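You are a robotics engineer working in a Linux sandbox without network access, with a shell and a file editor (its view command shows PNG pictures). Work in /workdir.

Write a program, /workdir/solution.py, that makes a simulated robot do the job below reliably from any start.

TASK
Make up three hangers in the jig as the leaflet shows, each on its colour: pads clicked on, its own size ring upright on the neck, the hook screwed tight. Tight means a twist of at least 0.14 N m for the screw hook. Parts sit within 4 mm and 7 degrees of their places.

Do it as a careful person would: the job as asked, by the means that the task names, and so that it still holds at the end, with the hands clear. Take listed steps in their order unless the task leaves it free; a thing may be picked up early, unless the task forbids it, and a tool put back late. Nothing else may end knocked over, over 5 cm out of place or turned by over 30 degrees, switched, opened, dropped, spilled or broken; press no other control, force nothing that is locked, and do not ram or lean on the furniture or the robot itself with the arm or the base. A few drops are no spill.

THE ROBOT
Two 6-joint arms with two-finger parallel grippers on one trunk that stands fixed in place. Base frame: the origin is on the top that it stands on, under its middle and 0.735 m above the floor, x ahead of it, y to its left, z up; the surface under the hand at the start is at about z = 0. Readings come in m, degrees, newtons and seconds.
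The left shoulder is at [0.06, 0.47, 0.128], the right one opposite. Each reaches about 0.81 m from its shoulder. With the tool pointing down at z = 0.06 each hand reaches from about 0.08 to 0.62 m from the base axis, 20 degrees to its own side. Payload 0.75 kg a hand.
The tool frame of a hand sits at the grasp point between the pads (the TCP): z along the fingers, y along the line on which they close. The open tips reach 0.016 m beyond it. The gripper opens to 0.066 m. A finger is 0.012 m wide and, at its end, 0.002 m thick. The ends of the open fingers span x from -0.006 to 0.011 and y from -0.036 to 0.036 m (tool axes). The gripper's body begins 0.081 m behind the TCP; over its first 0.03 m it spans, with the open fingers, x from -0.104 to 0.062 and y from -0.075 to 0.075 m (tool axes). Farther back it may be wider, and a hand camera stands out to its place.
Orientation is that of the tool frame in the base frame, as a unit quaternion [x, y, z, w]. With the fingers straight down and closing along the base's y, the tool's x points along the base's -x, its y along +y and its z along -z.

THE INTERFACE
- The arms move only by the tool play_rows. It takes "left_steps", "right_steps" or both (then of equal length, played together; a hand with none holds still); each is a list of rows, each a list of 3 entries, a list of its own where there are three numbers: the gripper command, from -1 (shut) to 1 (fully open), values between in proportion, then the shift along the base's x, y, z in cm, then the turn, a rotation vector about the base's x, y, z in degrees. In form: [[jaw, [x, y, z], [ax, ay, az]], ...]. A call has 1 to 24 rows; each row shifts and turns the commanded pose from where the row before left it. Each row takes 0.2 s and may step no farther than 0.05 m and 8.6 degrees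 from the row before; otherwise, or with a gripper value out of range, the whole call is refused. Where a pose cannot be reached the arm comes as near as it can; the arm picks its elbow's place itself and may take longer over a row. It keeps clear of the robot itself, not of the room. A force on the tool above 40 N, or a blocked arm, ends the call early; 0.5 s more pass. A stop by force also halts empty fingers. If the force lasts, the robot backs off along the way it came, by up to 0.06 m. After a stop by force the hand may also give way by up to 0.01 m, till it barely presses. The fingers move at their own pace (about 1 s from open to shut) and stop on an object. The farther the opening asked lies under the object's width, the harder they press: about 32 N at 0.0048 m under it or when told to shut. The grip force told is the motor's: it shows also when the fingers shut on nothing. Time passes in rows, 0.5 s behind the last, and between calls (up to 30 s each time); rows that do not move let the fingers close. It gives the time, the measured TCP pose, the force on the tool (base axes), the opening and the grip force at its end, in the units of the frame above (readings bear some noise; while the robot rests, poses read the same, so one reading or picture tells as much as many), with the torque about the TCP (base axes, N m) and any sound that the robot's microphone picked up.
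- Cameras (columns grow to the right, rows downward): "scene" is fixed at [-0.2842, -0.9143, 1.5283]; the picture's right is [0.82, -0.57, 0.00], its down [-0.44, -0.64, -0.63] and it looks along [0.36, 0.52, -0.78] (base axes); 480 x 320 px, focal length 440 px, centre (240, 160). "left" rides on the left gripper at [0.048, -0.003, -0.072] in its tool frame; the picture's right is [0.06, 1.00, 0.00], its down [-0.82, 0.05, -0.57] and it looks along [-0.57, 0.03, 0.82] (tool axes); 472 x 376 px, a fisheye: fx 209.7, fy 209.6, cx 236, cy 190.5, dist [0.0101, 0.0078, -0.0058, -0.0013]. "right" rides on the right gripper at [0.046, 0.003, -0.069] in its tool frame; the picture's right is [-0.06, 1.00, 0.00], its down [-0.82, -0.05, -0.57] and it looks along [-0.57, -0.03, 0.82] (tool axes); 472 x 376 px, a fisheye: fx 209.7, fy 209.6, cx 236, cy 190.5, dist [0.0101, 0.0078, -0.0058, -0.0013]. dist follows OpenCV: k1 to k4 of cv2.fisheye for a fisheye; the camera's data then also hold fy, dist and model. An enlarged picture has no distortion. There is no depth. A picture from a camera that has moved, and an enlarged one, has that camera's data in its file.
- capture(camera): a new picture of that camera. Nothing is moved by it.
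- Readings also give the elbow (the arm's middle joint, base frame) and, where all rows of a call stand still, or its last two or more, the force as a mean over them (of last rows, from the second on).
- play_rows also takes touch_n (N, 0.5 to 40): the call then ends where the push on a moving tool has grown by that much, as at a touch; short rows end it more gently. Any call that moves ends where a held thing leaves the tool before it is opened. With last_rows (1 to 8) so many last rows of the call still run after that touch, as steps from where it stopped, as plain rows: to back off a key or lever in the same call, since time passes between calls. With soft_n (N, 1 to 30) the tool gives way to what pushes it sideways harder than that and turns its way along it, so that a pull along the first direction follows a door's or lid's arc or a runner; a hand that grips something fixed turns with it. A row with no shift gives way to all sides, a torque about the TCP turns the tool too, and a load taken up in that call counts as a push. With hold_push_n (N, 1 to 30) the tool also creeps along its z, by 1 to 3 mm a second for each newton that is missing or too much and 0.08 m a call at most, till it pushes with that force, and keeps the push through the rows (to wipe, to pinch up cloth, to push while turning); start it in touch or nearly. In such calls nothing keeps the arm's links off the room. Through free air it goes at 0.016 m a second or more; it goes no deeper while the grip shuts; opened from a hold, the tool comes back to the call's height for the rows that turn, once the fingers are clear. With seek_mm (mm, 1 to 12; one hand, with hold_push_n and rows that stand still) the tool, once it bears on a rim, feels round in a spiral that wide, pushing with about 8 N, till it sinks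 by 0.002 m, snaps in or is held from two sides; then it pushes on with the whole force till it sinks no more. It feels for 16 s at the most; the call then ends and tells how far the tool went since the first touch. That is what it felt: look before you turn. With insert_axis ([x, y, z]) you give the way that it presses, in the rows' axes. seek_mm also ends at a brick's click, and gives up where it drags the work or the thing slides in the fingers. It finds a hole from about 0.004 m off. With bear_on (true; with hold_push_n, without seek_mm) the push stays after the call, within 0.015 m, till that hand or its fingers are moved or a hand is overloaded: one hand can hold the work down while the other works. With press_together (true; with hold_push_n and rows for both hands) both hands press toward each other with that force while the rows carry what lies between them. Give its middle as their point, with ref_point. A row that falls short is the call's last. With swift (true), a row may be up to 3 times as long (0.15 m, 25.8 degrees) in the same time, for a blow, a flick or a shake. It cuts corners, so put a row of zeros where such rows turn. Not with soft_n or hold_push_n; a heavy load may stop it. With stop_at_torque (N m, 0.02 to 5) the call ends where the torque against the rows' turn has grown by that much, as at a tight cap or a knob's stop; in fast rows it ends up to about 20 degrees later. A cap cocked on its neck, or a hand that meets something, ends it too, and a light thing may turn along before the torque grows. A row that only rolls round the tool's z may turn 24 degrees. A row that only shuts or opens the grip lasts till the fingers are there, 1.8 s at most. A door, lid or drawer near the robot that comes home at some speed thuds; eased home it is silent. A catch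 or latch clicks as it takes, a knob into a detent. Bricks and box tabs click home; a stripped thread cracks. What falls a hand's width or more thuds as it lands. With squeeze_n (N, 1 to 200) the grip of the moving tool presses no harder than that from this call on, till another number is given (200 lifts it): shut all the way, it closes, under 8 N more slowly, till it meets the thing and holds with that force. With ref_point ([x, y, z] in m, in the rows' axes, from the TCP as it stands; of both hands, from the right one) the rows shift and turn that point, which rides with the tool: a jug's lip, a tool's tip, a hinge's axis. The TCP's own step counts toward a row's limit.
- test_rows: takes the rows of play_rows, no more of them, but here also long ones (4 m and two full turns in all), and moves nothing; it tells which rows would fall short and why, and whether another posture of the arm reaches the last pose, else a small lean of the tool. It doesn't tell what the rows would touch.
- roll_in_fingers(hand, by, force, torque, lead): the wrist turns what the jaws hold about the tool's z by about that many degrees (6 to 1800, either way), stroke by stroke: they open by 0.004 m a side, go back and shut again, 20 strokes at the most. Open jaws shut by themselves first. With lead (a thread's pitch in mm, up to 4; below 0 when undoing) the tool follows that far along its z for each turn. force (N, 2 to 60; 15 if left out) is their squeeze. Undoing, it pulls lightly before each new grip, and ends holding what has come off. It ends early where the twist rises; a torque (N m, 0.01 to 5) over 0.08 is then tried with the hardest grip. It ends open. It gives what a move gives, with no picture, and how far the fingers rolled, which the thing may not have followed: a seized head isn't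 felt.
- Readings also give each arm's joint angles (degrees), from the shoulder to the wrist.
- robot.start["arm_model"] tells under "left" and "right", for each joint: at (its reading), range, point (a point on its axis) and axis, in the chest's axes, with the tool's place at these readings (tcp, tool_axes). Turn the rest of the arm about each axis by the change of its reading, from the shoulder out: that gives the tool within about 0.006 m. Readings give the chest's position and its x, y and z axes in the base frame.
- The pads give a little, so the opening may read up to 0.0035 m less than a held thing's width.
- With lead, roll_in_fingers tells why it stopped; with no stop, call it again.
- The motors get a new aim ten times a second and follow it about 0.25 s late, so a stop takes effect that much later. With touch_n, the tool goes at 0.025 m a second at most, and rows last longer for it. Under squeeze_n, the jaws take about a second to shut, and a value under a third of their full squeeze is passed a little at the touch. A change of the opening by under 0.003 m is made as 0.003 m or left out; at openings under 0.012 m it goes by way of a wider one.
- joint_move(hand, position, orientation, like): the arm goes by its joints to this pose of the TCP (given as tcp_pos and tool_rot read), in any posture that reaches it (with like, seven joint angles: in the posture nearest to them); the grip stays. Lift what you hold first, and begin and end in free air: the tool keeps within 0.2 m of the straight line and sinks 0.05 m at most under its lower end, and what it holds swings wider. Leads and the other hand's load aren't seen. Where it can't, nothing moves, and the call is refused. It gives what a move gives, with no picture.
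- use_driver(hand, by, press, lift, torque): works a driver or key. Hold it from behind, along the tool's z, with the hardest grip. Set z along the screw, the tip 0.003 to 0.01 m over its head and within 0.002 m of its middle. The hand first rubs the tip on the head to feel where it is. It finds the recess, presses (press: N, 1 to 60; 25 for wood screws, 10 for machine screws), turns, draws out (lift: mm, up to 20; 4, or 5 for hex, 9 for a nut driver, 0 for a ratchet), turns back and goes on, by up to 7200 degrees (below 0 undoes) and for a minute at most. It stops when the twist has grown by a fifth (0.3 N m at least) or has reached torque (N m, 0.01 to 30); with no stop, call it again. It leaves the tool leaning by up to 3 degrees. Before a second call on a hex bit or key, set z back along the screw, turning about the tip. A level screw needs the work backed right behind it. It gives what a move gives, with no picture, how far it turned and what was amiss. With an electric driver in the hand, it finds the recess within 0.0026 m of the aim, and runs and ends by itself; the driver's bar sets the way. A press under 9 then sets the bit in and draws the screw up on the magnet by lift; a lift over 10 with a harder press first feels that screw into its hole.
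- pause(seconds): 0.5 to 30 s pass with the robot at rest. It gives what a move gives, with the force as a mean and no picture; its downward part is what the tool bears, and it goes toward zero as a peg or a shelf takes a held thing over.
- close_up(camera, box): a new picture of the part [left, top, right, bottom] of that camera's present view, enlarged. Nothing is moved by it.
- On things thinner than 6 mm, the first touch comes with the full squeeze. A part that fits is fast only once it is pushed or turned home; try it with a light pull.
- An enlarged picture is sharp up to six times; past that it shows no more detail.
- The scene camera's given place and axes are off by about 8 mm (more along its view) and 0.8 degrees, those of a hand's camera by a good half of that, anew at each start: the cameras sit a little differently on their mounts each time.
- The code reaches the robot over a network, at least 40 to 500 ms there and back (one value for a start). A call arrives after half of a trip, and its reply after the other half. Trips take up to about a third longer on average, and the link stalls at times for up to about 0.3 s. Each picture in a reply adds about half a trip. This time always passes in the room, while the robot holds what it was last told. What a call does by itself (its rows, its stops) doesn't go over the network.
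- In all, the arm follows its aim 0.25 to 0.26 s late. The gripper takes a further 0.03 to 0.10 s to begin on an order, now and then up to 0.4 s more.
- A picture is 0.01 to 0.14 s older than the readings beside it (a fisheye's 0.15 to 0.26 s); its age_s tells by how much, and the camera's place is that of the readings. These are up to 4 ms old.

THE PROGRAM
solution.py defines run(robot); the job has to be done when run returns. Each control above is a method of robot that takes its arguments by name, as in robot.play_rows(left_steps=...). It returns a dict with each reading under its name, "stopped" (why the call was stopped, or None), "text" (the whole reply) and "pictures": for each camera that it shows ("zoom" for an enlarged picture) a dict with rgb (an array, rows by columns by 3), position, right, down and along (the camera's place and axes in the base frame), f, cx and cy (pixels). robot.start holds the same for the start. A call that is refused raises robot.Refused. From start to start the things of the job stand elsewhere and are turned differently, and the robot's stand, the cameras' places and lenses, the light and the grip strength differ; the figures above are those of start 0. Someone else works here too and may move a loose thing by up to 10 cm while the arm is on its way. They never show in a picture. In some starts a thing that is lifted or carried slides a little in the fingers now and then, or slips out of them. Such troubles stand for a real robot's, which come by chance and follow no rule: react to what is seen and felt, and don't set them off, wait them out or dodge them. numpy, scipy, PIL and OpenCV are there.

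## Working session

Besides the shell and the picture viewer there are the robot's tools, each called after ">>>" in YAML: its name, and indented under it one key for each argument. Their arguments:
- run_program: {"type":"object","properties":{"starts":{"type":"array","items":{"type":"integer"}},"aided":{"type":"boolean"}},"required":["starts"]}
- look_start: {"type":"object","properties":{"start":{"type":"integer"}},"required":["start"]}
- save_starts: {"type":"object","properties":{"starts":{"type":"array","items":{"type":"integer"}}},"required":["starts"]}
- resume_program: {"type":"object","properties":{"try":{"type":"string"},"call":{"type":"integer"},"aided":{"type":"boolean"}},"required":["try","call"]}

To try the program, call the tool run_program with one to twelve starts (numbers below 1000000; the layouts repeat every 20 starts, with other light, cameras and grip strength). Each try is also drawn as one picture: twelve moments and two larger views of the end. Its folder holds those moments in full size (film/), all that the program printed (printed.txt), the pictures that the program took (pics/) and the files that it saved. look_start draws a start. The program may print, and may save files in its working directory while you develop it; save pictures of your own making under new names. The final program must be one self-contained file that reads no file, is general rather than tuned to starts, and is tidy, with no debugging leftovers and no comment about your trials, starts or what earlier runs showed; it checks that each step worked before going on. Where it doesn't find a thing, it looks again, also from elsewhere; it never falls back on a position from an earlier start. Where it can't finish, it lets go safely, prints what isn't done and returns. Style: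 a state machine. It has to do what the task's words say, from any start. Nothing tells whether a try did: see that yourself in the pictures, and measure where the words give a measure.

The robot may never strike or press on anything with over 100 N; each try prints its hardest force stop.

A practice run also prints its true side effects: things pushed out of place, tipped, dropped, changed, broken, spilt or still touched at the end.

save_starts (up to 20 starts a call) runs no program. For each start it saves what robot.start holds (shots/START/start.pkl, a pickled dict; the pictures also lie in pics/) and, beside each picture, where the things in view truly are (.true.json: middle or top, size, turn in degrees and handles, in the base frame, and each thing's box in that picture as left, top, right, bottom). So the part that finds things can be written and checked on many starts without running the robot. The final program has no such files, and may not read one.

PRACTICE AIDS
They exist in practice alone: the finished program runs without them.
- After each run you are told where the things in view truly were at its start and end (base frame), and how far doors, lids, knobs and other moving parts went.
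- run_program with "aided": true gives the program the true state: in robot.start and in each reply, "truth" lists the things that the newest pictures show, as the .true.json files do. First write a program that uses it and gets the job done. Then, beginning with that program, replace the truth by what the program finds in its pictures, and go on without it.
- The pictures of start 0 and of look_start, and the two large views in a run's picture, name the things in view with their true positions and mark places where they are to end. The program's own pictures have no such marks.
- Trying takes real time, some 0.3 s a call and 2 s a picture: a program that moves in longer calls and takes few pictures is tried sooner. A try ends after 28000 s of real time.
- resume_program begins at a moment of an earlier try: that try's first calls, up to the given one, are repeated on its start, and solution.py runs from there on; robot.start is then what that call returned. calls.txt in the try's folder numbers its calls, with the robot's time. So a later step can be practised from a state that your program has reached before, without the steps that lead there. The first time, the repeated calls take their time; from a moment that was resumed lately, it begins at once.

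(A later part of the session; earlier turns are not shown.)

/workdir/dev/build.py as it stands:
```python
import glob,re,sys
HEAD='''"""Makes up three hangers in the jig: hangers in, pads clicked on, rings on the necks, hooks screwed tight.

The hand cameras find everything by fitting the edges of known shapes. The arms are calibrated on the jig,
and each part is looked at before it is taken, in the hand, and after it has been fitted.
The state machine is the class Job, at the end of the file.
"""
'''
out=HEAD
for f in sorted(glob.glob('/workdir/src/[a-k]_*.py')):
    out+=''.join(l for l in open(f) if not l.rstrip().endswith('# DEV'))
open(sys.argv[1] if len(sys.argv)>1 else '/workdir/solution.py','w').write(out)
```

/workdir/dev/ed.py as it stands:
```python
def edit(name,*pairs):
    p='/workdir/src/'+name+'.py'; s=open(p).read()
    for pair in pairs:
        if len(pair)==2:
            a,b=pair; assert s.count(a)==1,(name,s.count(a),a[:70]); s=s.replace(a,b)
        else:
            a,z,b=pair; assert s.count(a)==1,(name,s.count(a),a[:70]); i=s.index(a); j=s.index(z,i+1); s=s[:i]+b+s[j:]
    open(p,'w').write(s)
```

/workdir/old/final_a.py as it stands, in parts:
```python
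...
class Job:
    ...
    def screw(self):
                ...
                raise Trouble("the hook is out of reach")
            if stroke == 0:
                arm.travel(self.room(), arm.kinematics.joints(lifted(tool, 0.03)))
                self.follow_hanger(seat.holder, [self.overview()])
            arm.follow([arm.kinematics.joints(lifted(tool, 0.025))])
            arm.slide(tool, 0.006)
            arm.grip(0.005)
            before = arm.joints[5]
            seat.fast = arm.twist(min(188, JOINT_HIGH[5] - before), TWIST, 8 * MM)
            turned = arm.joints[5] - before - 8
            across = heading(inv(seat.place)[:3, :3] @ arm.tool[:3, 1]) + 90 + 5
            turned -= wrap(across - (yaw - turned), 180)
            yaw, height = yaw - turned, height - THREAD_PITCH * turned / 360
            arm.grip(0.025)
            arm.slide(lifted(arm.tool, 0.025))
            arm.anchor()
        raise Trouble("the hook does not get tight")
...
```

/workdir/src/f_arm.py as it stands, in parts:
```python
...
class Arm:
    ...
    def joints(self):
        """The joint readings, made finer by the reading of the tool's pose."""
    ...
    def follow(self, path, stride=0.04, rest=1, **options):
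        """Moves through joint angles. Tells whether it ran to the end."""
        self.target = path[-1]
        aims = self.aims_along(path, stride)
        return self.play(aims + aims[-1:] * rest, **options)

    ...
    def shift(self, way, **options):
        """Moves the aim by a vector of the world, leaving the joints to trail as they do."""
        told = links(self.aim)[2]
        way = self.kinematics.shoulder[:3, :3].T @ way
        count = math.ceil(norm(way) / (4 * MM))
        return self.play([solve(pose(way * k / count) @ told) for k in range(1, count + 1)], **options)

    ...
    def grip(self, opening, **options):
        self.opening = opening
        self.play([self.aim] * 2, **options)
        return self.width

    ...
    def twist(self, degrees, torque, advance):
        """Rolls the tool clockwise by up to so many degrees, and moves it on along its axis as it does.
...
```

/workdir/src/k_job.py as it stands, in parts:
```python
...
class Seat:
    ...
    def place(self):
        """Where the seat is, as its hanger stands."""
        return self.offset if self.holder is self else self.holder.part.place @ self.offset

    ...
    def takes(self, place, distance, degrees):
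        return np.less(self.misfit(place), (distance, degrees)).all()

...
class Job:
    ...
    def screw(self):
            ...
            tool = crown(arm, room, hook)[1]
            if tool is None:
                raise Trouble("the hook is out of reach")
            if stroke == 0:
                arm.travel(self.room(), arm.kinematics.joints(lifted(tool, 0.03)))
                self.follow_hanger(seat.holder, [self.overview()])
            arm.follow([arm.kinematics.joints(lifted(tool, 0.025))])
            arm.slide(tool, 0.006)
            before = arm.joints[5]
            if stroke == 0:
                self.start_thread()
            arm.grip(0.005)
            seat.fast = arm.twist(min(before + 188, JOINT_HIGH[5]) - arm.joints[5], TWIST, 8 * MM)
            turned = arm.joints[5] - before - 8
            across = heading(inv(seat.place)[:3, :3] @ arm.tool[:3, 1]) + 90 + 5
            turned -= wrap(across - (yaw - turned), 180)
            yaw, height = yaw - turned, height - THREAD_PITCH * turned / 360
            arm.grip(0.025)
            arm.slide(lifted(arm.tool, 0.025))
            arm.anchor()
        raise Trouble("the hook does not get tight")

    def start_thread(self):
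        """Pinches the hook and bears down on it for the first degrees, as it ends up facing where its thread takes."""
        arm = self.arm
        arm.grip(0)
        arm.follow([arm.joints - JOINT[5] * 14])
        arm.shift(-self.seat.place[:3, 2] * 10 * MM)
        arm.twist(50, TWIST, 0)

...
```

```bash
cd /workdir; cut -c1-200 $(ls -d runs/* | tail -1)/trace.txt | sed -n '5,14p;24,30p'
```

```text
      spy 628 [ 78.3   3.6 201.6] q6 -133 [6.9, -8.5, 2.2] [0.11, 0.12, -0.02] w25.3 screw hook [451. -11. 156.] y88.0 t0
      spy 629 [ 78.1   3.9 201.6] q6 -133 [5.0, -6.3, 0.7] [0.04, 0.07, -0.01] w4.0 screw hook [452. -11. 157.] y94.0 t2
      spy 630 [ 79.2   5.1 201.3] q6 -148 [6.5, -7.6, 1.8] [0.12, 0.06, -0.01] w3.5 screw hook [455. -10. 157.] y106.0 t4
      spy 631 [ 78.3   5.  199.9] q6 -147 [5.6, -6.3, 4.4] [0.22, 0.14, 0.0] w3.3 screw hook [456. -10. 156.] y106.0 t7
    shift [ 84.5  -5.4 188.9] [5.6, -6.3, 4.4]
      spy 632 [ 69.2  -1.4 199.3] q6 -98 [-1.5, 0.2, -0.4] [-0.31, 0.09, 0.06] w4.4 screw hook [448. -13. 156.] y64.0 t12
    twist -147>-98 False 0.0044
      spy 633 [ 76.4   4.2 199.4] q6 -98 [5.7, -6.2, 2.3] [0.11, 0.08, 0.04] w5.3 screw hook [449.  -9. 156.] y62.0 t1
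      spy 634 [ 82.4   1.5 196.2] q6 55 [-0.9, 0.7, 1.8] [0.1, 0.08, 0.03] w5.3 screw hook [453. -11. 156.] y-90.0 t1
    twist -98>55 False 0.0053
    twist -113>76 False 0.0053
    ! 691 stopped in row 8 (left hand): the held thing left the tool; the commanded pose is now the measured one
    twist -109>79 False 0.0048
    twist -105>82 False 0.0057
    twist -102>85 False 0.0053
    twist -99>89 False 0.0053
    ! 720 stopped in row 23 (left hand): the torque grew by the amount asked; the commanded pose is now the measured one
```

```bash
cd /workdir; grep -n -B14 -A4 "^837 t" runs/048_start75/trace.txt | cut -c1-150; sed -n 826,837p runs/048_start75/calls.txt | tr '\n' ';'; ls runs/048_start75/ck | grep ^08; tail -4 runs/063_start98/trace.txt; grep -n "start_thread" -A7 src/k_job.py | tail -10
```

```text
402-    v156 hook ok 0.58/238 at [  41.5 -248.5   53.2] tilt 96 moved 1.5/3
403-    v157 hook ok 0.57/236 at [  41.7 -248.5   53. ] tilt 96 moved 1.4/3
404-825 t1283 carry
405-828 t1291 insert
406-    v158 hook ok 0.50/232 at [-80.2   0.5 177.4] tilt 0 moved 0.2/0
407-    v159 hook ok 0.52/232 at [-80.3   0.6 177.6] tilt 1 moved 0.5/1
408-    v160 follow 0.92 [-79.8   0.8  31. ] lean 0.5
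409-    peck [ 0.8 -0.4  5.9] [-1.0, -1.2, 4.3] 0.0181
410-    v161 hook ok 0.53/233 at [-77.5   0.5 149.3] tilt 1 moved 0.5/0
411-    v162 hook ok 0.54/233 at [-77.5   0.5 149.3] tilt 1 moved 0.5/0
412-    peck [ 1.2 -0.2  6.1] [-1.0, -1.2, 4.3] 0.0181
413-835 t1299 check
414-    v163 follow 0.89 [-79.8   0.5  31. ] lean 0.1
415-    v164 hook ok 0.63/290 at [-80.3   0.3 149. ] tilt 0 moved 0.5/0
416:837 t1299 screw
417-    v165 follow 0.82 [-80.1   0.2  31. ] lean 0.1
418-    twist -27>160 False 0.0046
419-    twist -25>163 False 0.0046
420-    twist -22>165 False 0.005
826 1284.2 s joint_move;827 1289.8 s play_rows;828 1290.7 s joint_move;829 1290.9 s capture;830 1291.2 s close_up;831 1292.8 s play_rows;832 1294.6 s play_rows;833 1294.8 s close_up;834 1297.3 s play_rows;835 1298.8 s play_rows;836 1299.0 s capture;837 1299.3 s close_up;0809_put_down.gz
0814_choose.gz
0828_insert.gz
0835_check.gz
0837_screw.gz
    twist -95>85 True 0.0068
STOP 726
Not done: hook of the yellow hanger, hook of the red hanger, hook of the blue hanger
END t997 calls 726 cpu 2 troubles 0
599-            arm.grip(0.025)
--
604:    def start_thread(self):
605-        """Pinches the hook and bears down on it for the first degrees, as it ends up facing where its thread takes."""
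606-        arm = self.arm
607-        arm.grip(0)
608-        arm.follow([arm.joints - JOINT[5] * 14])
609-        arm.shift(-self.seat.place[:3, 2] * 10 * MM)
610-        arm.twist(50, TWIST, 0)
611-
```

```bash
cd /workdir/dev; cat > /tmp/e.py <<'E'
from ed import edit
edit('k_job',
('''            before = arm.joints[5]
            if stroke == 0:
                self.start_thread()
            arm.grip(0.005)
''','''            arm.grip(0.005)
            before = arm.joints[5]
'''),
('''min(before + 188, JOINT_HIGH[5]) - arm.joints[5], TWIST, 8 * MM)''','''min(188, JOINT_HIGH[5] - before), TWIST, 8 * MM)'''),
('''    def start_thread(self):
        """Pinches the hook and bears down on it for the first degrees, as it ends up facing where its thread takes."""
        arm = self.arm
        arm.grip(0)
        arm.follow([arm.joints - JOINT[5] * 14])
        arm.shift(-self.seat.place[:3, 2] * 10 * MM)
        arm.twist(50, TWIST, 0)

''',''))
E
python3 - < /tmp/e.py; cd /workdir; cat > solution.py <<'E'
import numpy as np
def run(robot):
    f=open('out.txt','w')
    def show(t,r):
        th=robot.capture(camera='scene').get('truth',[]); th=th['things'] if isinstance(th,dict) else th
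        print(t,r['right_tcp_pos'],r['right_ft_force'],r['right_grip_width'],[(x['name'],x['centre'],x['yaw'],x['tilt'],x['foot_top_z']) for x in th if x['name'] in('screw hook','yellow hanger') and abs(x['centre'][0]-.29)<.02 and x['centre'][2]>.06],file=f,flush=True)
    jaw=2*0.0129/0.066-1
    z=[jaw,[0,0,0],[0,0,0]]
    show('start',robot.play_rows(right_steps=[z]))
    for k in range(5): show('up',robot.play_rows(right_steps=[[jaw,[0,0,.5],[0,0,0]],z]))
E
```

```text
(no output)
```

>>> resume_program:
  try: "048_start75"
  call: 833
  aided: true

```text
start 75: the program ran to its end; ended at 1303 s after 12 calls; force stops 0; side effects: hanger yellow hook is still touched; picture: runs/064_start75/film.png
truly, at the start (base frame, m): yellow hanger middle [0.37, 0.267, 0.055], turned 0.0 degrees; yellow size ring middle [0.544, -0.257, 0.014], turned -134.0 degrees; red hanger middle [0.37, 0.329, 0.055], turned 0.0 degrees; red size ring middle [0.511, -0.064, 0.019], turned -35.0 degrees; blue hanger middle [0.316, 0.175, 0.055], turned -6.0 degrees; blue size ring middle [0.356, -0.457, 0.008], turned -109.0 degrees; screw hook middle [0.254, -0.324, 0.018], turned -75.0 degrees; shoulder pad middle [0.255, -0.22, 0.022], turned -90.0 degrees; shoulder pad middle [0.211, -0.104, 0.022], turned 104.0 degrees; screw hook middle [0.485, -0.293, 0.056], turned -55.0 degrees; shoulder pad middle [0.195, -0.282, 0.017], turned -123.0 degrees; shoulder pad middle [0.45, -0.374, 0.022], turned 89.0 degrees; screw hook middle [0.323, -0.21, 0.018], turned 146.0 degrees; shoulder pad middle [0.25, -0.417, 0.022], turned 76.0 degrees; shoulder pad middle [0.365, -0.366, 0.022], turned -15.0 degrees; hanger jig middle [0.37, -0.01, 0.027], turned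 -90.0 degrees
truly, at the end (base frame, m): yellow hanger middle [0.289, -0.01, 0.075], turned -90.0 degrees; yellow size ring middle [0.288, -0.009, 0.111], turned -103.0 degrees; red hanger middle [0.369, -0.009, 0.075], turned 90.0 degrees; red size ring middle [0.368, -0.009, 0.111], turned -49.0 degrees; blue hanger middle [0.449, -0.01, 0.075], turned -90.0 degrees; blue size ring middle [0.448, -0.009, 0.111], turned 39.0 degrees; screw hook middle [0.289, -0.009, 0.163], turned 89.0 degrees; shoulder pad middle [0.289, 0.104, 0.059], turned 90.0 degrees; shoulder pad middle [0.449, 0.104, 0.059], turned 90.0 degrees; screw hook middle [0.449, -0.01, 0.15], turned -89.0 degrees; shoulder pad middle [0.368, -0.123, 0.059], turned -90.0 degrees; shoulder pad middle [0.288, -0.124, 0.059], turned 89.0 degrees; screw hook middle [0.369, -0.009, 0.15], turned 89.0 degrees; shoulder pad middle [0.448, -0.124, 0.059], turned -90.0 degrees; shoulder pad middle [0.37, 0.105, 0.059], turned -90.0 degrees; hanger jig middle [0.369, -0.01, 0.027], turned -90.0 degrees
```

```bash
cd /workdir; cat $(ls -d runs/* | tail -1)/out.txt
```

```text
start [0.2881, -0.0166, 0.1298] [-0.3, -0.6, 4.6] 0.0181 [('yellow hanger', [0.29, -0.009, 0.075], -90.0, 1, [0.031, 0.119]), ('screw hook', [0.292, -0.009, 0.156], 89.0, 1, [0.113, 0.199])]
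up [0.2882, -0.0166, 0.1298] [-0.6, -1.0, 1.3] 0.0181 [('yellow hanger', [0.29, -0.009, 0.075], -90.0, 2, [0.031, 0.119]), ('screw hook', [0.292, -0.009, 0.156], 89.0, 2, [0.113, 0.199])]
up [0.2864, -0.0169, 0.1296] [-0.1, -2.4, -1.8] 0.0181 [('yellow hanger', [0.289, -0.009, 0.075], -90.0, 0, [0.031, 0.119]), ('screw hook', [0.289, -0.009, 0.156], 89.0, 0, [0.113, 0.199])]
up [0.2861, -0.0173, 0.1311] [-1.0, -2.8, -2.1] 0.0181 [('yellow hanger', [0.289, -0.009, 0.075], -90.0, 0, [0.031, 0.119]), ('screw hook', [0.289, -0.009, 0.158], 89.0, 1, [0.114, 0.201])]
up [0.2859, -0.0173, 0.1338] [0.4, -1.1, -3.1] 0.0181 [('yellow hanger', [0.289, -0.01, 0.075], -90.0, 0, [0.031, 0.119]), ('screw hook', [0.289, -0.009, 0.16], 89.0, 1, [0.117, 0.203])]
up [0.286, -0.0173, 0.1366] [-0.8, -0.1, -4.6] 0.0181 [('yellow hanger', [0.289, -0.01, 0.075], -90.0, 0, [0.031, 0.119]), ('screw hook', [0.289, -0.009, 0.163], 89.0, 1, [0.119, 0.206])]
```

```bash
cd /workdir && python3 dev/build.py && wc -l solution.py src/*.py && ls runs | tail -5 && cat dev/stub.sh dev/yaw.sh
```

```text
  2553 solution.py
   207 src/a_geometry.py
   216 src/b_vision.py
    77 src/c_models.py
    99 src/d_parts.py
   209 src/e_kinematics.py
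   381 src/f_arm.py
    90 src/g_setup.py
   101 src/h_kinds.py
   326 src/i_find.py
   149 src/j_plan.py
   702 src/k_job.py
  5110 total
060_start75
061_start75
062_start75
063_start98
064_start75
#!/bin/bash
cat > /workdir/solution.py <<'E'
import sys; sys.path.insert(0,'/workdir/dev')
from harness import *
def run(robot): go(robot,stop=lambda job,name:job.troubles>=10 or job.link.robot.n>2400)
E
#!/bin/bash
# yaw.sh RUN_START CALL X : stub that screws one hook from a checkpoint, spying on the first calls
cat > /workdir/solution.py <<F
import sys; sys.path.insert(0,'/workdir/dev')
from harness import *
def run(robot):
    spy(robot,lambda x:x['name']=='screw hook' and abs(x['centre'][0]-$3)<0.02 and x['centre'][2]>0.1,$2+${4:-14})
    go(robot,ck=('$1',$2),state='screw',stop=lambda job,name:name!='screw')
F
```

```bash
cd /workdir && cat src/k_job.py | sed -n 1,420p
```

```text
from j_plan import *  # DEV


# ---------------------------------------------------------------------------------------------
# The job
# ---------------------------------------------------------------------------------------------

NAMES = {YELLOW: "yellow", RED: "red", BLUE: "blue"}
THREAD_DEPTH, THREAD_PITCH = 6 * MM, 1 * MM
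TWIST = 0.32
PATIENCE = 14
SURVEY_SPOTS = [(0, 330), (0, 200), (-110, -60), (110, -60), (110, -220), (-110, -220), (-110, -380), (110, -380),
                (-170, 90), (120, 90), (-130, 440), (110, 440), (-230, -150), (-200, 260)]

# Heights over a seat, in mm: where the way in starts, where it aims, and under which the part has entered.
ENTRIES = {"hanger": (18, -2.5, 5), "pad": (15, 0.5, 5), "ring": (24, 8.5, 12.5), "hook": (26, 3.5, 9.6)}

# How a hanger can stand in the jig: upright, fallen against a rail, or with one end up on its stop.
# Each stance is a pose on the seat, the doubt of that pose, and how much better it has to fit than upright does.
SNUG, SLACK = np.array([(0.8, 0.5, 0.1, 0.3, 0.05, 0.2), (4, 2.5, 0.7, 2.5, 0.3, 1.2)]) * (MM, MM, MM, 1, 1, 1)
SEATED = [(np.eye(4), SNUG, 0), *((spin(X * lean), SNUG, 0.08) for lean in (-7.5, 7.5))]
END_UP = [(pose(np.array([7 * end, 0, 6]) * MM, turn(Y * -2.45 * end)), SLACK, 0.1) for end in (-1, 1)]
OUT_OF_SIGHT = pose(-Z)


class Seat:
    """Where one part belongs. holder is the seat of the hanger that carries it.

    fast tells that the part is clicked on or screwed tight; doubted, that a hanger needs a good look.
    """

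    def __init__(self, name, kind, colour, offset, holder=None):
        self.name, self.kind, self.colour, self.offset = name, kind, colour, offset
        self.holder = holder or self
        self.part = None
        self.fast = self.done = self.doubted = False
        self.setbacks = self.presses = 0

    @property
    def home(self):
        """Where the seat is meant to be."""
        return self.offset if self.holder is self else self.holder.offset @ self.offset

    @property
    def place(self):
        """Where the seat is, as its hanger stands."""
        return self.offset if self.holder is self else self.holder.part.place @ self.offset

    def misfit(self, place):
        """How far, and by how many degrees, a part at that pose is off the seat."""
        if self.kind in (RING_KIND, HOOK_KIND):
            return norm((place - self.place)[:3, 3]), angle(place[:3, 2], self.place[:3, 2])
        return min((gap(self.place @ twin, place) for twin in self.kind.twins), key=lambda off: off[1])

    def takes(self, place, distance, degrees):
        return np.less(self.misfit(place), (distance, degrees)).all()

    def nearest(self, place):
        """The right pose on the seat that is turned the least from this one."""
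        return min(self.place @ self.kind.twins, key=lambda twin: gap(twin, place)[1])

    def perches(self, place):
        """The ways in which a part that was left about there may have come to sit."""
        if self.kind is HOOK_KIND:
            cocked = [about(put(place, -Z * STUB * MM), turn(turn(Z * way) @ X * 22)) for way in range(0, 360, 60)]
            return ([place @ spin(Z * yaw) for yaw in range(0, 360, 20)]
                    + [tilt @ place @ twin for tilt in cocked for twin in self.kind.twins])
        return [place] + [lifted(place, 5 * MM) @ about(self.kind.middle, turn(way * 16)) for way in (X, -X, Y, -Y)]


def make_seats():
    seats = []
    for colour, k in PATCHES.items():
        name = f"{NAMES[colour]} hanger"
        hanger = Seat(name, HANGER_KIND, colour, pose(np.array([k * PITCH, 0, PLATE_TOP]) * MM, turn(Z * 90)))
        seats += [hanger, Seat(f"ring of the {name}", RING_KIND, colour, pose(Z * COLLAR_TOP * MM), hanger),
                  Seat(f"hook of the {name}", HOOK_KIND, ANY, pose(Z * NECK_TOP * MM), hanger)]
        seats += [Seat(f"{'left' if end > 0 else 'right'} pad of the {name}", PAD_KIND, ANY,
                       pose(np.array([end * PEG_AT, 0, ARM_TOP - CHANNEL_TOP]) * MM), hanger) for end in (-1, 1)]
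    return seats


class Job:
    """The state machine. Each state is a method that returns the next one, or raises Trouble."""

    def __init__(self, robot):
        self.link = Link(robot)
        self.arms = [Arm(self.link, side) for side in SHOULDERS]
        self.seats = make_seats()
        self.holders = [seat for seat in self.seats if seat.holder is seat]
        self.scene = self.arm = self.seat = self.move = self.held = self.lost_at = self.paused = None
        self.troubles = self.surveys = 0
        self.inspected = False

    def run(self, state):
        while state:
            try:
                state = state()
            except Trouble as trouble:
                print(f"{state.__name__}: {trouble}")
                self.troubles += 1
                if self.arm:
                    self.arm.note_mishap()
                if self.seat:
                    self.seat.setbacks += 1
                    self.seat.holder.doubted = True
                state = None if state == self.finish else self.recover if self.troubles < 40 else self.finish
        undone = [seat.name for seat in self.seats if not seat.done]
        print("Not done: " + ", ".join(undone) if undone else "All three hangers are made up.")

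    # Things that several states do

    def room(self, *without):
        """What is in the way, with an allowance for parts that are yet to be found."""
        room = self.scene.room(*without)
        if any(kind is HANGER_KIND for kind, _ in self.scene.missing()):
            room.heights = np.maximum(room.heights, 0.11)
        return room

    def use(self, arm):
        """Parks the arm that is at work, if it is the other one."""
        if self.arm not in (arm, None):
            self.arm.travel(self.room(), park(self.arm))
        self.arm = arm

    def watch(self, spot, distance, slant=0, side=None):
        """Brings the handier camera to bear on a spot. Tells whether either could be."""
        room = self.room()
        options = [(*arm.viewpoint(room, spot, distance, slant, side), arm) for arm in self.arms]
        cost, joints, arm = min(options, key=lambda option: option[0] + (option[2] is not self.arm))
        if np.isfinite(cost):
            self.use(arm)
            arm.travel(room, joints)
            arm.grip(WIDE)
        return np.isfinite(cost)

    def overview(self):
        return self.arm.overview(self.scene.items())

    def close_view(self, part):
        return self.arm.look(None if part.kind is HANGER_KIND else put(part.place, part.kind.hull))

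    def forget(self, part):
        self.scene.parts.remove(part)
        self.lost_at = part.centre
        for seat in self.seats:
            if seat.part is part:
                seat.part, seat.done = None, False
                self.stow_riders(seat)

    def loose(self):
        return [part for part in self.scene.parts if not any(seat.part is part for seat in self.seats)]

    def riders(self, holder):
        """The seats on a hanger that have their parts."""
        return [seat for seat in self.seats if seat.holder is holder is not seat and seat.part]

    def stow_riders(self, holder):
        """What sits on a hanger leaves the jig with it, and is checked anew when that is back."""
        for seat in self.riders(holder):
            seat.part.place, seat.done = OUT_OF_SIGHT, False

    def place_hanger(self, holder, place):
        motion = place @ inv(holder.part.place)
        for seat in [holder, *self.riders(holder)]:
            seat.part.place = tidy(motion @ seat.part.place)

    def follow_hanger(self, holder, views, stances=SEATED):
        """Fits a hanger in the jig, with the pads that are fast on it. Returns how much of it was seen."""
        hanger, best = holder.part, None
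        pads = [seat for seat in self.riders(holder) if seat.kind is PAD_KIND and seat.fast]
        shapes = [(hanger.shape, np.eye(4)), *((PAD, seat.offset) for seat in pads)]
        others = self.scene.items(hanger, *(seat.part for seat in pads))
        for way, spread, handicap in stances:
            fit = Fit(views, shapes, holder.nearest(hanger.place) @ way, spread, (14, 7, 4, 3), others)
            fit.rank = fit.share - handicap
            if best is None or fit.rank > best.rank:
                best = fit
            if best.rank > 0.88:
                break
        if best.count < 30:
            return 0.0
        holder.doubted |= best.share < 0.62
        if best.share > 0.5:
            self.place_hanger(holder, best.pivot)
        return best.share

    def is_holding(self):
        return self.arm.width > 1 * MM and abs(self.arm.width - self.move.width) < 4.5 * MM

    def feel_grip(self):
        if not self.is_holding():
            raise Trouble(f"the {self.move.part.kind.name} is not in the fingers")

    def look_in_hand(self):
        """Notes how the part sits in the fingers, between which it may have slid. Returns the fit."""
        part = self.move.part
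        self.feel_grip()
        part.place = expected = self.arm.tool @ self.held
        view = self.close_view(part)
        axes = view.tool[:3, :3]
        fit = self.scene.match(view, part, [expected], np.array([2, 0.7, 2]) * MM, (3, 5, 3), 3 * MM, axes=axes)
        if fit.score < part.kind.least_share + 0.2:
            slid = [about(put(view.tool, TIP), turn(axes[:, 1] * tilt)) @ expected for tilt in range(-30, 31, 10)]
            wider = self.scene.match(view, part, slid, np.array([5, 1, 5]) * MM, (5, 8, 5), 7 * MM, axes=axes)
            doubt = 0.05 + gap(wider.place, expected)[1] / 300 + 0.1 * (part.kind is HOOK_KIND)
            fit = wider if wider.good and wider.score - doubt > fit.score else fit
        part.place = fit.place if fit.good else expected
        self.held = inv(view.tool) @ part.place
        return fit

    def tool_for(self, goal):
        """The tool pose that brings the part to a goal, as it now sits in the fingers."""
        tool = goal @ inv(self.held)
        if not self.arm.limbs_clear(self.scene.ground, self.arm.kinematics.joints(backed(tool, APPROACH)), 0.03):
            raise Trouble(f"the {self.move.part.kind.name} has tipped too far in the fingers")
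        return tool

    def let_go(self):
        arm = self.arm
        arm.grip(min(arm.width + 0.012, WIDE))
        self.held = None
        arm.slide(backed(arm.tool, APPROACH))

    # States: getting to know the place

    def calibrate(self):
        for arm in self.arms:
            calibrate_camera(arm)
        for arm in self.arms:
            calibrate_joints(arm)
            arm.follow([park(arm)])
        self.scene = Scene(self.arms)
        return self.survey

    def survey(self):
        """Looks over the table, again and again from other places, till no part is missing."""
        spots = [np.array([x, y, BOARD_TOP]) * MM for x, y in SURVEY_SPOTS]
        if self.lost_at is not None:
            self.search_seats()
            spots = sorted([self.lost_at * (X + Y) + Z * BOARD_TOP * MM, *spots],
                           key=lambda spot: norm(spot - self.lost_at))
        self.surveys += 1
        for distance, slant, offset in ((0.28, 0, 0), (0.24, 24, 0.08), (0.3, 30, -0.08)):
            for spot in spots:
                if not self.scene.missing():
                    return self.choose
                spot = spot + turn(Z * 55 * self.surveys) @ X * offset
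                on_jig = self.lost_at is not None and abs(spot[1]) < 0.25
                if self.watch(spot, distance, slant):
                    self.scene.search(self.arm, spot, (14 * MM, 42 * MM) if on_jig else (14 * MM,))
        return self.choose

    def search_seats(self):
        """A part that was lost near its seat may have come to rest on it."""
        for seat in self.seats:
            if (seat.holder is not seat and seat.holder.part and not seat.part
                    and self.scene.lacks(seat.kind, seat.colour) and norm(seat.place[:3, 3] - self.lost_at) < 0.07
                    and self.watch(put(seat.place, seat.kind.middle), 0.22, 36)):
                self.follow_hanger(seat.holder, [self.overview()])
                places = [place for height in (3, 15) for place in seat.perches(lifted(seat.place, height * MM))]
                part = self.scene.examine(self.arm, seat.kind, seat.colour, places)
                if part and part.top_known and seat.takes(part.place, 9 * MM, 10):
                    seat.part, seat.fast = part, seat.kind is RING_KIND

    def make_room(self):
        """Moves aside the small parts that would be hard to get at once the jig is full."""
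        full = Room([(seat.kind.shapes[seat.colour], seat.home) for seat in self.seats], self.scene.ground)
        for part in self.loose():
            if part.chances_to_shift and (ease(self.arms, full, part)
                                          > ease(self.arms, self.scene.room(part), part) + 2 * REGRIP):
                part.chances_to_shift -= 1
                self.move = plan_move(self.arms, self.scene, [part])
                if self.move:
                    return self.approach
            part.chances_to_shift = 0
        return self.choose

    def read_ring(self):
        """Reads the lettering of a ring, which tells its top from its bottom."""
        ring = self.move.part
        standing = abs(ring.place[2, 2]) > 0.6
        for side in (None, 0, 120, 240, 60, 180, 300):
            if self.watch(ring.centre, 0.18, 48 if standing else 0 if side is None else 24, side):
                self.overview()
                view = self.close_view(ring)
                if not self.scene.confirm(view, ring):
                    self.forget(ring)
                    return self.survey
                self.scene.read_top(view, ring)
                if ring.top_known:
                    return self.choose
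        ring.top_known = True
        return self.choose

    def choose(self):
        """Takes the next step of the leaflet: hangers, then pads, then rings, then hooks."""
        if any(part.chances_to_shift for part in self.loose()):
            return self.make_room
        if self.paused:
            return self.resume
        for holder in self.holders:
            if holder.part and holder.doubted and holder.setbacks < PATIENCE:
                self.seat = holder
                return self.review
        seats = [seat for seat in self.seats
                 if not seat.done and seat.setbacks < PATIENCE and (seat.holder is seat or seat.holder.part)]
        if not seats:
            return self.inspect
        self.seat = seat = min(seats, key=lambda seat: (KINDS.index(seat.kind), -round(seat.place[1, 3], 1),
                                                        -seat.place[0, 3]))
        if seat.part:
            return self.check
        parts = [part for part in self.loose() if part.kind is seat.kind and part.colour == seat.colour]
        if not parts:
            seat.setbacks += 4
            return self.survey
        goals = seat.place[None]
        if seat.kind is HOOK_KIND:
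            yaws = range(0, 180, 180 if seat.setbacks < PATIENCE / 2 else 15)
            goals = np.array([lifted(seat.place, THREAD_DEPTH) @ spin(Z * yaw) for yaw in yaws])
        self.move = plan_move(self.arms, self.scene, parts, goals) or self.clearing(parts)
        seat.setbacks += 0.5
        return self.approach if self.move.part.top_known else self.read_ring

    def clearing(self, parts):
        """A move that takes a loose part, or else a hanger, away from those that cannot be got at."""
        for other in self.loose():
            if other not in parts and min(norm(other.centre - part.centre) for part in parts) < 0.09:
                move = plan_move(self.arms, self.scene, [other])
                if move:
                    return move
        lifts = [(plan_lift(self.arms, self.scene, holder.part, [seat.part for seat in self.riders(holder)], part),
                  holder) for holder in self.holders if holder.part for part in parts]
        if not any(np.isfinite(move.cost) for move, _ in lifts):
            self.forget(parts[0])
            raise Trouble(f"there is no way to fetch the {self.seat.name}")
        self.seat.setbacks += 1
        move, self.seat = min(lifts, key=lambda lift: lift[0].cost)
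        self.seat.part, self.seat.done = None, False
        return move

    # States: fetching a part

    def approach(self):
        move, part, arm = self.move, self.move.part, self.move.arm
        self.use(arm)
        arm.opening = min(move.width + 0.014, WIDE)
        arm.travel(self.room(), arm.kinematics.joints(backed(part.place @ move.grip, APPROACH + 5 * MM)))
        expected, view = part.place, self.overview()
        if not self.scene.confirm(view if part.kind is HANGER_KIND else self.close_view(part), part):
            arm.note_mishap()
            self.forget(part)
            return self.survey
        room, tool = self.scene.room(part), lifted(part.place @ move.grip, 1.5 * MM)
        if gap(expected, part.place)[0] > 8 * MM or np.isinf(strain(arm, room, tool, move.width)):
            return self.choose
        if not room.admits(tool, arm.opening, 2 * MM, 0):
            arm.grip(move.width + 7 * MM)
        return self.grasp

    def grasp(self):
        move, part, arm = self.move, self.move.part, self.arm
        move.origin, tool = part.place, part.place @ move.grip
        if not (arm.slide(backed(tool, 0.012)) and arm.slide(tool, 0.004)):
            raise Trouble("the fingers ran into something")
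        arm.pinch()
        self.feel_grip()
        held = inv(arm.tool) @ part.place
        self.held = pose(-Y * (held @ move.grip)[1, 3]) @ held
        if part.kind is HANGER_KIND and move.final:
            self.stow_riders(self.seat)
        arm.slide(lifted(arm.tool, APPROACH))
        if self.look_in_hand().score < part.kind.least_share - 0.2 and self.troubles < 12:
            self.lay_down()
            self.forget(part)
            raise Trouble(f"the {part.kind.name} does not hang as it was taken")
        return self.hold_aside if move.frees else self.carry

    def hold_aside(self):
        """Keeps a hanger up out of the way, and leaves the table to the other hand."""
        move, hanger, arm = self.move, self.move.part, self.arm
        room, spot = self.scene.room(hanger), arm.kinematics.tool(park(arm))[:3, 3]
        postures = arm.kinematics.joints(np.array([pose(spot, turn(Z * yaw) @ arm.tool[:3, :3])
                                                   for yaw in range(0, 360, 15)]))
        merits = leeway(postures).clip(None, 15) - np.abs(postures - arm.joints).max(1) / 20
        arm.travel(room, postures[np.argmax(merits)], put(self.held, hanger.kind.points))
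        self.feel_grip()
        hanger.place = arm.tool @ self.held
        self.paused = self.arms, self.seat, move, self.held
        self.arms, self.arm, self.held = [other for other in self.arms if other is not arm], None, None
        move.frees.chances_to_shift = 2
        return self.choose

    def resume(self):
        """Goes on with the hanger that was held aside."""
        self.use(self.paused[2].arm)
        self.arms, self.seat, self.move, self.held = self.paused
        self.paused = None
        self.feel_grip()
        return self.carry

    def carry(self):
        """Brings the part over its goal, and looks at both."""
        move, part, arm = self.move, self.move.part, self.arm
        room = self.scene.room(part)
        goals = move.goal @ part.kind.twins
        costs = strain(arm, room, lifted(goals, 3 * MM) @ inv(self.held), move.width)
        if np.isinf(costs.min()):
            raise Trouble("the grip does not suit the goal")
        move.goal = goals[np.argmin(costs)]
        arm.travel(room, arm.kinematics.joints(lifted(move.goal, 0.03) @ inv(self.held)),
                   put(self.held, part.kind.points))
        return self.insert if move.final else self.put_down

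    def put_down(self):
        part, goal, arm = self.move.part, self.move.goal, self.arm
        self.look_in_hand()
        tool = self.tool_for(goal)
        arm.slide(lifted(tool, 0.012))
```

```bash
cd /workdir && sed -n 420,702p src/k_job.py
```

```text
        arm.slide(lifted(tool, 0.012))
        arm.slide(lifted(tool, -1 * MM), 0.004)
        self.feel_grip()
        part.place = part.kind.settled(goal, self.scene.ground) if aslant(goal) else goal
        self.let_go()
        return self.choose

    # States: fitting it

    def sight_seat(self):
        """Looks at the seat and at the part in the hand. Returns the tool pose that joins them."""
        seat, part = self.seat, self.move.part
        part.place = self.arm.tool @ self.held
        view = self.overview()
        close = self.look_in_hand().view
        if seat.holder is not seat:
            self.follow_hanger(seat.holder, [view, close])
        yaw = heading((inv(seat.place) @ self.move.goal)[:3, 0])
        return self.tool_for(seat.place @ spin(Z * yaw))

    def insert(self):
        """Dips the part towards its seat, each time a little elsewhere, till it enters."""
        seat, part, arm = self.seat, self.move.part, self.arm
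        start, aim, entered = np.multiply(ENTRIES[part.kind.name], MM)
        self.link.sounds.clear()
        blocked = 0
        for attempt in range(24):
            home, axis = self.sight_seat(), seat.place[:3, 2]
            offset = turn(Z * 137.5 * attempt) @ X * 0.55 * MM * math.sqrt(max(attempt - 1, 0))
            hover = pose(offset + axis * start) @ home
            arm.slide(hover)
            if self.height_over_seat() > start + 4 * MM:
                blocked += 1
            else:
                arm.slide(pose(offset + axis * aim - arm.drift(hover)) @ home, 0.004)
                if self.link.heard("snap") or self.has_sunk_to(entered):
                    break
            arm.slide(pose(axis * (start + 8 * MM)) @ home)
            arm.anchor()
            if blocked > 2 + attempt / 2:
                raise Trouble(f"something is in the way of the {seat.name}")
        else:
            raise Trouble(f"the {part.kind.name} does not enter")
        if part.kind is RING_KIND:
            arm.slide(pose(axis * 1.5 * MM) @ home, 0.004)
        elif part.kind is PAD_KIND:
            arm.shift(-axis * 5 * MM)
            arm.play([arm.neutral])
        yaw = heading((inv(seat.place) @ part.place)[:3, 0])
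        part.place = seat.place @ pose(Z * THREAD_DEPTH * (part.kind is HOOK_KIND), turn(Z * yaw))
        seat.part, seat.fast = part, part.kind in (HANGER_KIND, RING_KIND) or self.link.heard("snap")
        for rider in self.riders(seat):
            rider.part.place = rider.place
        self.let_go()
        return self.check

    def height_over_seat(self):
        self.feel_grip()
        return put(inv(self.seat.place) @ self.arm.tool, self.held[:3, 3])[2]

    def has_sunk_to(self, height):
        """Whether the hand is low enough, and the part has not just slid or tipped between the fingers."""
        if self.height_over_seat() > height:
            return False
        self.look_in_hand()
        part = self.move.part
        return self.height_over_seat() < height and self.seat.takes(part.place, 2 * height, part.kind.slack + 4)

    def sight_part(self):
        """Finds the part on its seat, from where the arm is or else from other places.

        One view tells distance poorly, so a fast part that seems to be off is looked at from other sides too.
        """
        seat, part = self.seat, self.seat.part
        expected, found = inv(seat.place) @ part.place, False
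        for side in (None, 180, 120, 240, 0):
            if side is not None and not self.watch(part.centre, 0.22, 48 if part.kind is HOOK_KIND else 24, side):
                continue
            seen = self.follow_hanger(seat.holder, [self.overview()])
            if part.kind is HANGER_KIND:
                seat.doubted |= seen < 0.7
                return True
            view = self.close_view(part)
            if self.scene.match(view, part, seat.perches(seat.place @ expected), 2 * MM, (2, 2, 8), 5 * MM).good:
                found = True
                if not seat.fast or seat.takes(part.place, 3.5 * MM, part.kind.slack):
                    break
        return found

    def check(self):
        """Sees how the part sits, and what is left to do about it."""
        seat, part = self.seat, self.seat.part
        seen = self.sight_part() and seat.misfit(part.place)[0] < (16 if part.kind is HOOK_KIND else 10) * MM
        if not (seen or seat.fast and part.kind in (PAD_KIND, HOOK_KIND)):
            self.forget(part)
            raise Trouble(f"the {seat.name} is not where it was put")
        if not seat.holder.takes(seat.holder.part.place, 3.5 * MM, 3.5) and seat.setbacks < PATIENCE - 3:
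            seat.setbacks += 0.5
            seat.holder.doubted = True
            return self.choose
        if not seat.fast and part.kind is HOOK_KIND and seat.takes(part.place, 10 * MM, 10):
            return self.screw
        if not seat.takes(part.place, 3.5 * MM + MM * (not seat.fast), part.kind.slack):
            distance, degrees = seat.misfit(part.place)
            if part.kind is RING_KIND or not seat.fast:
                seat.part = None
            raise Trouble(f"the {seat.name} is off by {distance / MM:.1f} mm and {degrees:.0f} degrees")
        if not seat.fast:
            return self.press
        seat.done = True
        return self.choose

    def press(self):
        """Presses a pad home with the shut fingertips."""
        seat, pad = self.seat, self.seat.part
        room = self.room()
        top = put(seat.place, Z * (PAD_TOP + 5) * MM)
        tools = np.array([pose(top, pointing(yaw, lean)) @ pose(-TIP)
                          for yaw in range(0, 360, 15) for lean in (0, 8, 16, 24)])
        tools = lifted(tools, 4 * MM)
        costs = np.array([strain(arm, room, tools, 0) + (arm is not self.arm) for arm in self.arms])
        costs += np.array([np.abs(arm.kinematics.joints(tools) - arm.joints).max(1) / 300 for arm in self.arms])
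        if np.isinf(costs.min()):
            raise Trouble("the pad is out of reach")
        arm, tool = np.unravel_index(np.argmin(costs), costs.shape)
        arm, tool = self.arms[arm], tools[tool]
        self.use(arm)
        arm.travel(room, arm.kinematics.joints(lifted(tool, 0.025)))
        arm.grip(0.003)
        arm.slide(tool, 0.006)
        self.link.sounds.clear()
        idle = arm.reading("ft_force")[2]
        for _ in range(20):
            if not arm.shift(-Z * 6 * MM) or self.link.heard("snap"):
                break
            push, astray = arm.reading("ft_force")[2] - idle, put(arm.tool, TIP) - top
            if push > 36 or push > 15 and (astray[2] > 3 * MM or norm(astray[:2]) > 9 * MM):
                break
        seat.fast = self.link.heard("snap")
        arm.slide(lifted(tool, 0.035))
        arm.grip(0.045)
        if not seat.fast:
            seat.presses += 1
            if seat.presses % 2 == 0:
                seat.part = None
            raise Trouble("the pad did not click")
        pad.place = seat.nearest(pad.place)
        return self.check

    def screw(self):
        """Turns a hook by its loop, half a turn at a time, till the twist has risen."""
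        seat, hook = self.seat, self.seat.part
        room = self.scene.room(hook)
        arm = min(self.arms, key=lambda arm: crown(arm, room, hook)[0] + 8 * (arm is not self.arm))
        self.use(arm)
        arm.opening = 0.025
        yaw, height = heading((inv(seat.place) @ hook.place)[:3, 0]), put(inv(seat.place), hook.place[:3, 3])[2]
        for stroke in range(17):
            hook.place = seat.place @ pose(Z * max(height, 0), turn(Z * yaw))
            if seat.fast:
                seat.holder.doubted = True
                return self.choose
            tool = crown(arm, room, hook)[1]
            if tool is None:
                raise Trouble("the hook is out of reach")
            if stroke == 0:
                arm.travel(self.room(), arm.kinematics.joints(lifted(tool, 0.03)))
                self.follow_hanger(seat.holder, [self.overview()])
            arm.follow([arm.kinematics.joints(lifted(tool, 0.025))])
            arm.slide(tool, 0.006)
            arm.grip(0.005)
            before = arm.joints[5]
            seat.fast = arm.twist(min(188, JOINT_HIGH[5] - before), TWIST, 8 * MM)
            turned = arm.joints[5] - before - 8
            across = heading(inv(seat.place)[:3, :3] @ arm.tool[:3, 1]) + 90 + 5
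            turned -= wrap(across - (yaw - turned), 180)
            yaw, height = yaw - turned, height - THREAD_PITCH * turned / 360
            arm.grip(0.025)
            arm.slide(lifted(arm.tool, 0.025))
            arm.anchor()
        raise Trouble("the hook does not get tight")

    def review(self):
        """Takes a good look at how a hanger stands, from more places the less the first shows."""
        holder, views, seen = self.seat, [], 0
        for slant, side in ((44, 180), (0, None), (36, 120), (36, 240)):
            if seen < 0.78 - 0.04 * len(views) and self.watch(put(holder.place, Z * 0.06), 0.24, slant, side):
                views.append(self.overview())
                seen = self.follow_hanger(holder, views, SEATED + END_UP)
        if seen <= 0.5:
            self.forget(holder.part)
            raise Trouble(f"the {holder.name} is not in the jig")
        holder.done = holder.takes(holder.part.place, 3.5 * MM, 3.5)
        holder.doubted, holder.setbacks = not holder.done, 0 if holder.done else holder.setbacks + 1
        return self.straighten if 0 < holder.setbacks < PATIENCE else self.choose

    def straighten(self):
        """Takes a hanger that is askew in the jig by its arch, brings it over its slot and sets it down."""
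        holder, hanger = self.seat, self.seat.part
        upright = holder.nearest(hanger.place)
        costs = grip_costs(self.arms, self.scene.room(hanger), HANGER_KIND, np.array([upright, hanger.place])).sum(0)
        costs += HANGER_KIND.costs + [[arm is not self.arm] for arm in self.arms]
        if np.isinf(costs.min()):
            raise Trouble("the hanger cannot be got at")
        arm, grip = np.unravel_index(np.argmin(costs), costs.shape)
        arm, grip = self.arms[arm], HANGER_KIND.grips[grip]
        self.use(arm)
        arm.opening = 0.026
        arm.travel(self.room(), arm.kinematics.joints(backed(hanger.place @ grip, APPROACH)))
        self.overview()
        arm.slide(hanger.place @ grip, 0.006)
        arm.pinch()
        askew = inv(upright) @ hanger.place
        arm.slide(upright @ pose(Z * (askew[2, 3] + MM), turn(Y * turn_of(askew)[1])) @ grip, 0.002)
        arm.slide(lifted(upright @ grip, -2 * MM), 0.002)
        self.place_hanger(holder, upright)
        self.let_go()
        return self.review

    # States: mishaps, and the end

    def recover(self):
        """Frees the hand. What it holds is set down; what it has lost is looked for."""
        if self.scene is None:
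            return self.calibrate if self.troubles < 3 else self.finish
        arm = self.arm
        if arm is None:
            return self.choose
        if self.held is not None and self.is_holding():
            return self.unload
        if self.held is not None:
            self.move.part.place = arm.tool @ self.held
            self.forget(self.move.part)
            self.held = None
        arm.grip(min(max(arm.opening, arm.width + 0.012), WIDE))
        arm.withdraw(self.room())
        return self.survey if self.scene.missing() and self.lost_at is not None else self.choose

    def unload(self):
        """Finds the part in the hand a place to rest; failing that, lowers it where it is."""
        move, part, arm = self.move, self.move.part, self.arm
        room = self.scene.room(part)
        arm.withdraw(room)
        rests = np.array([*rest_places(room, self.scene.ground, part.kind, len(REST_SPOTS)), move.origin])
        costs = strain(arm, room, lifted(rests[:, None] @ part.kind.twins, 3 * MM) @ inv(self.held), move.width)
        costs[-1] += 2 * REGRIP
        if np.isfinite(costs).any() and move.unloadings < 2:
            move.unloadings += 1
            move.goal, move.final = rests[np.argmin(costs.min(1))], False
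            return self.carry
        self.lay_down()
        self.forget(part)
        return self.survey

    def lay_down(self):
        arm, part = self.arm, self.move.part
        drop = self.scene.room(part).headroom(arm.tool, put(self.held, part.kind.points), 0)
        arm.follow(arm.line(arm.tool, lifted(arm.tool, -float(drop))), touch_n=12)
        part.place = arm.tool @ self.held
        self.let_go()

    def inspect(self):
        """Looks once more at every hanger, as work on one can disturb another."""
        if self.inspected:
            return self.finish
        self.inspected = True
        for holder in self.holders:
            holder.doubted = True
        return self.choose

    def finish(self):
        if self.paused:
            self.resume()
        if self.held is not None:
            self.lay_down()
        if self.arm:
            self.arm.withdraw(self.room())
            self.use(None)


def run(robot):
    job = Job(robot)
    job.run(job.calibrate)
```

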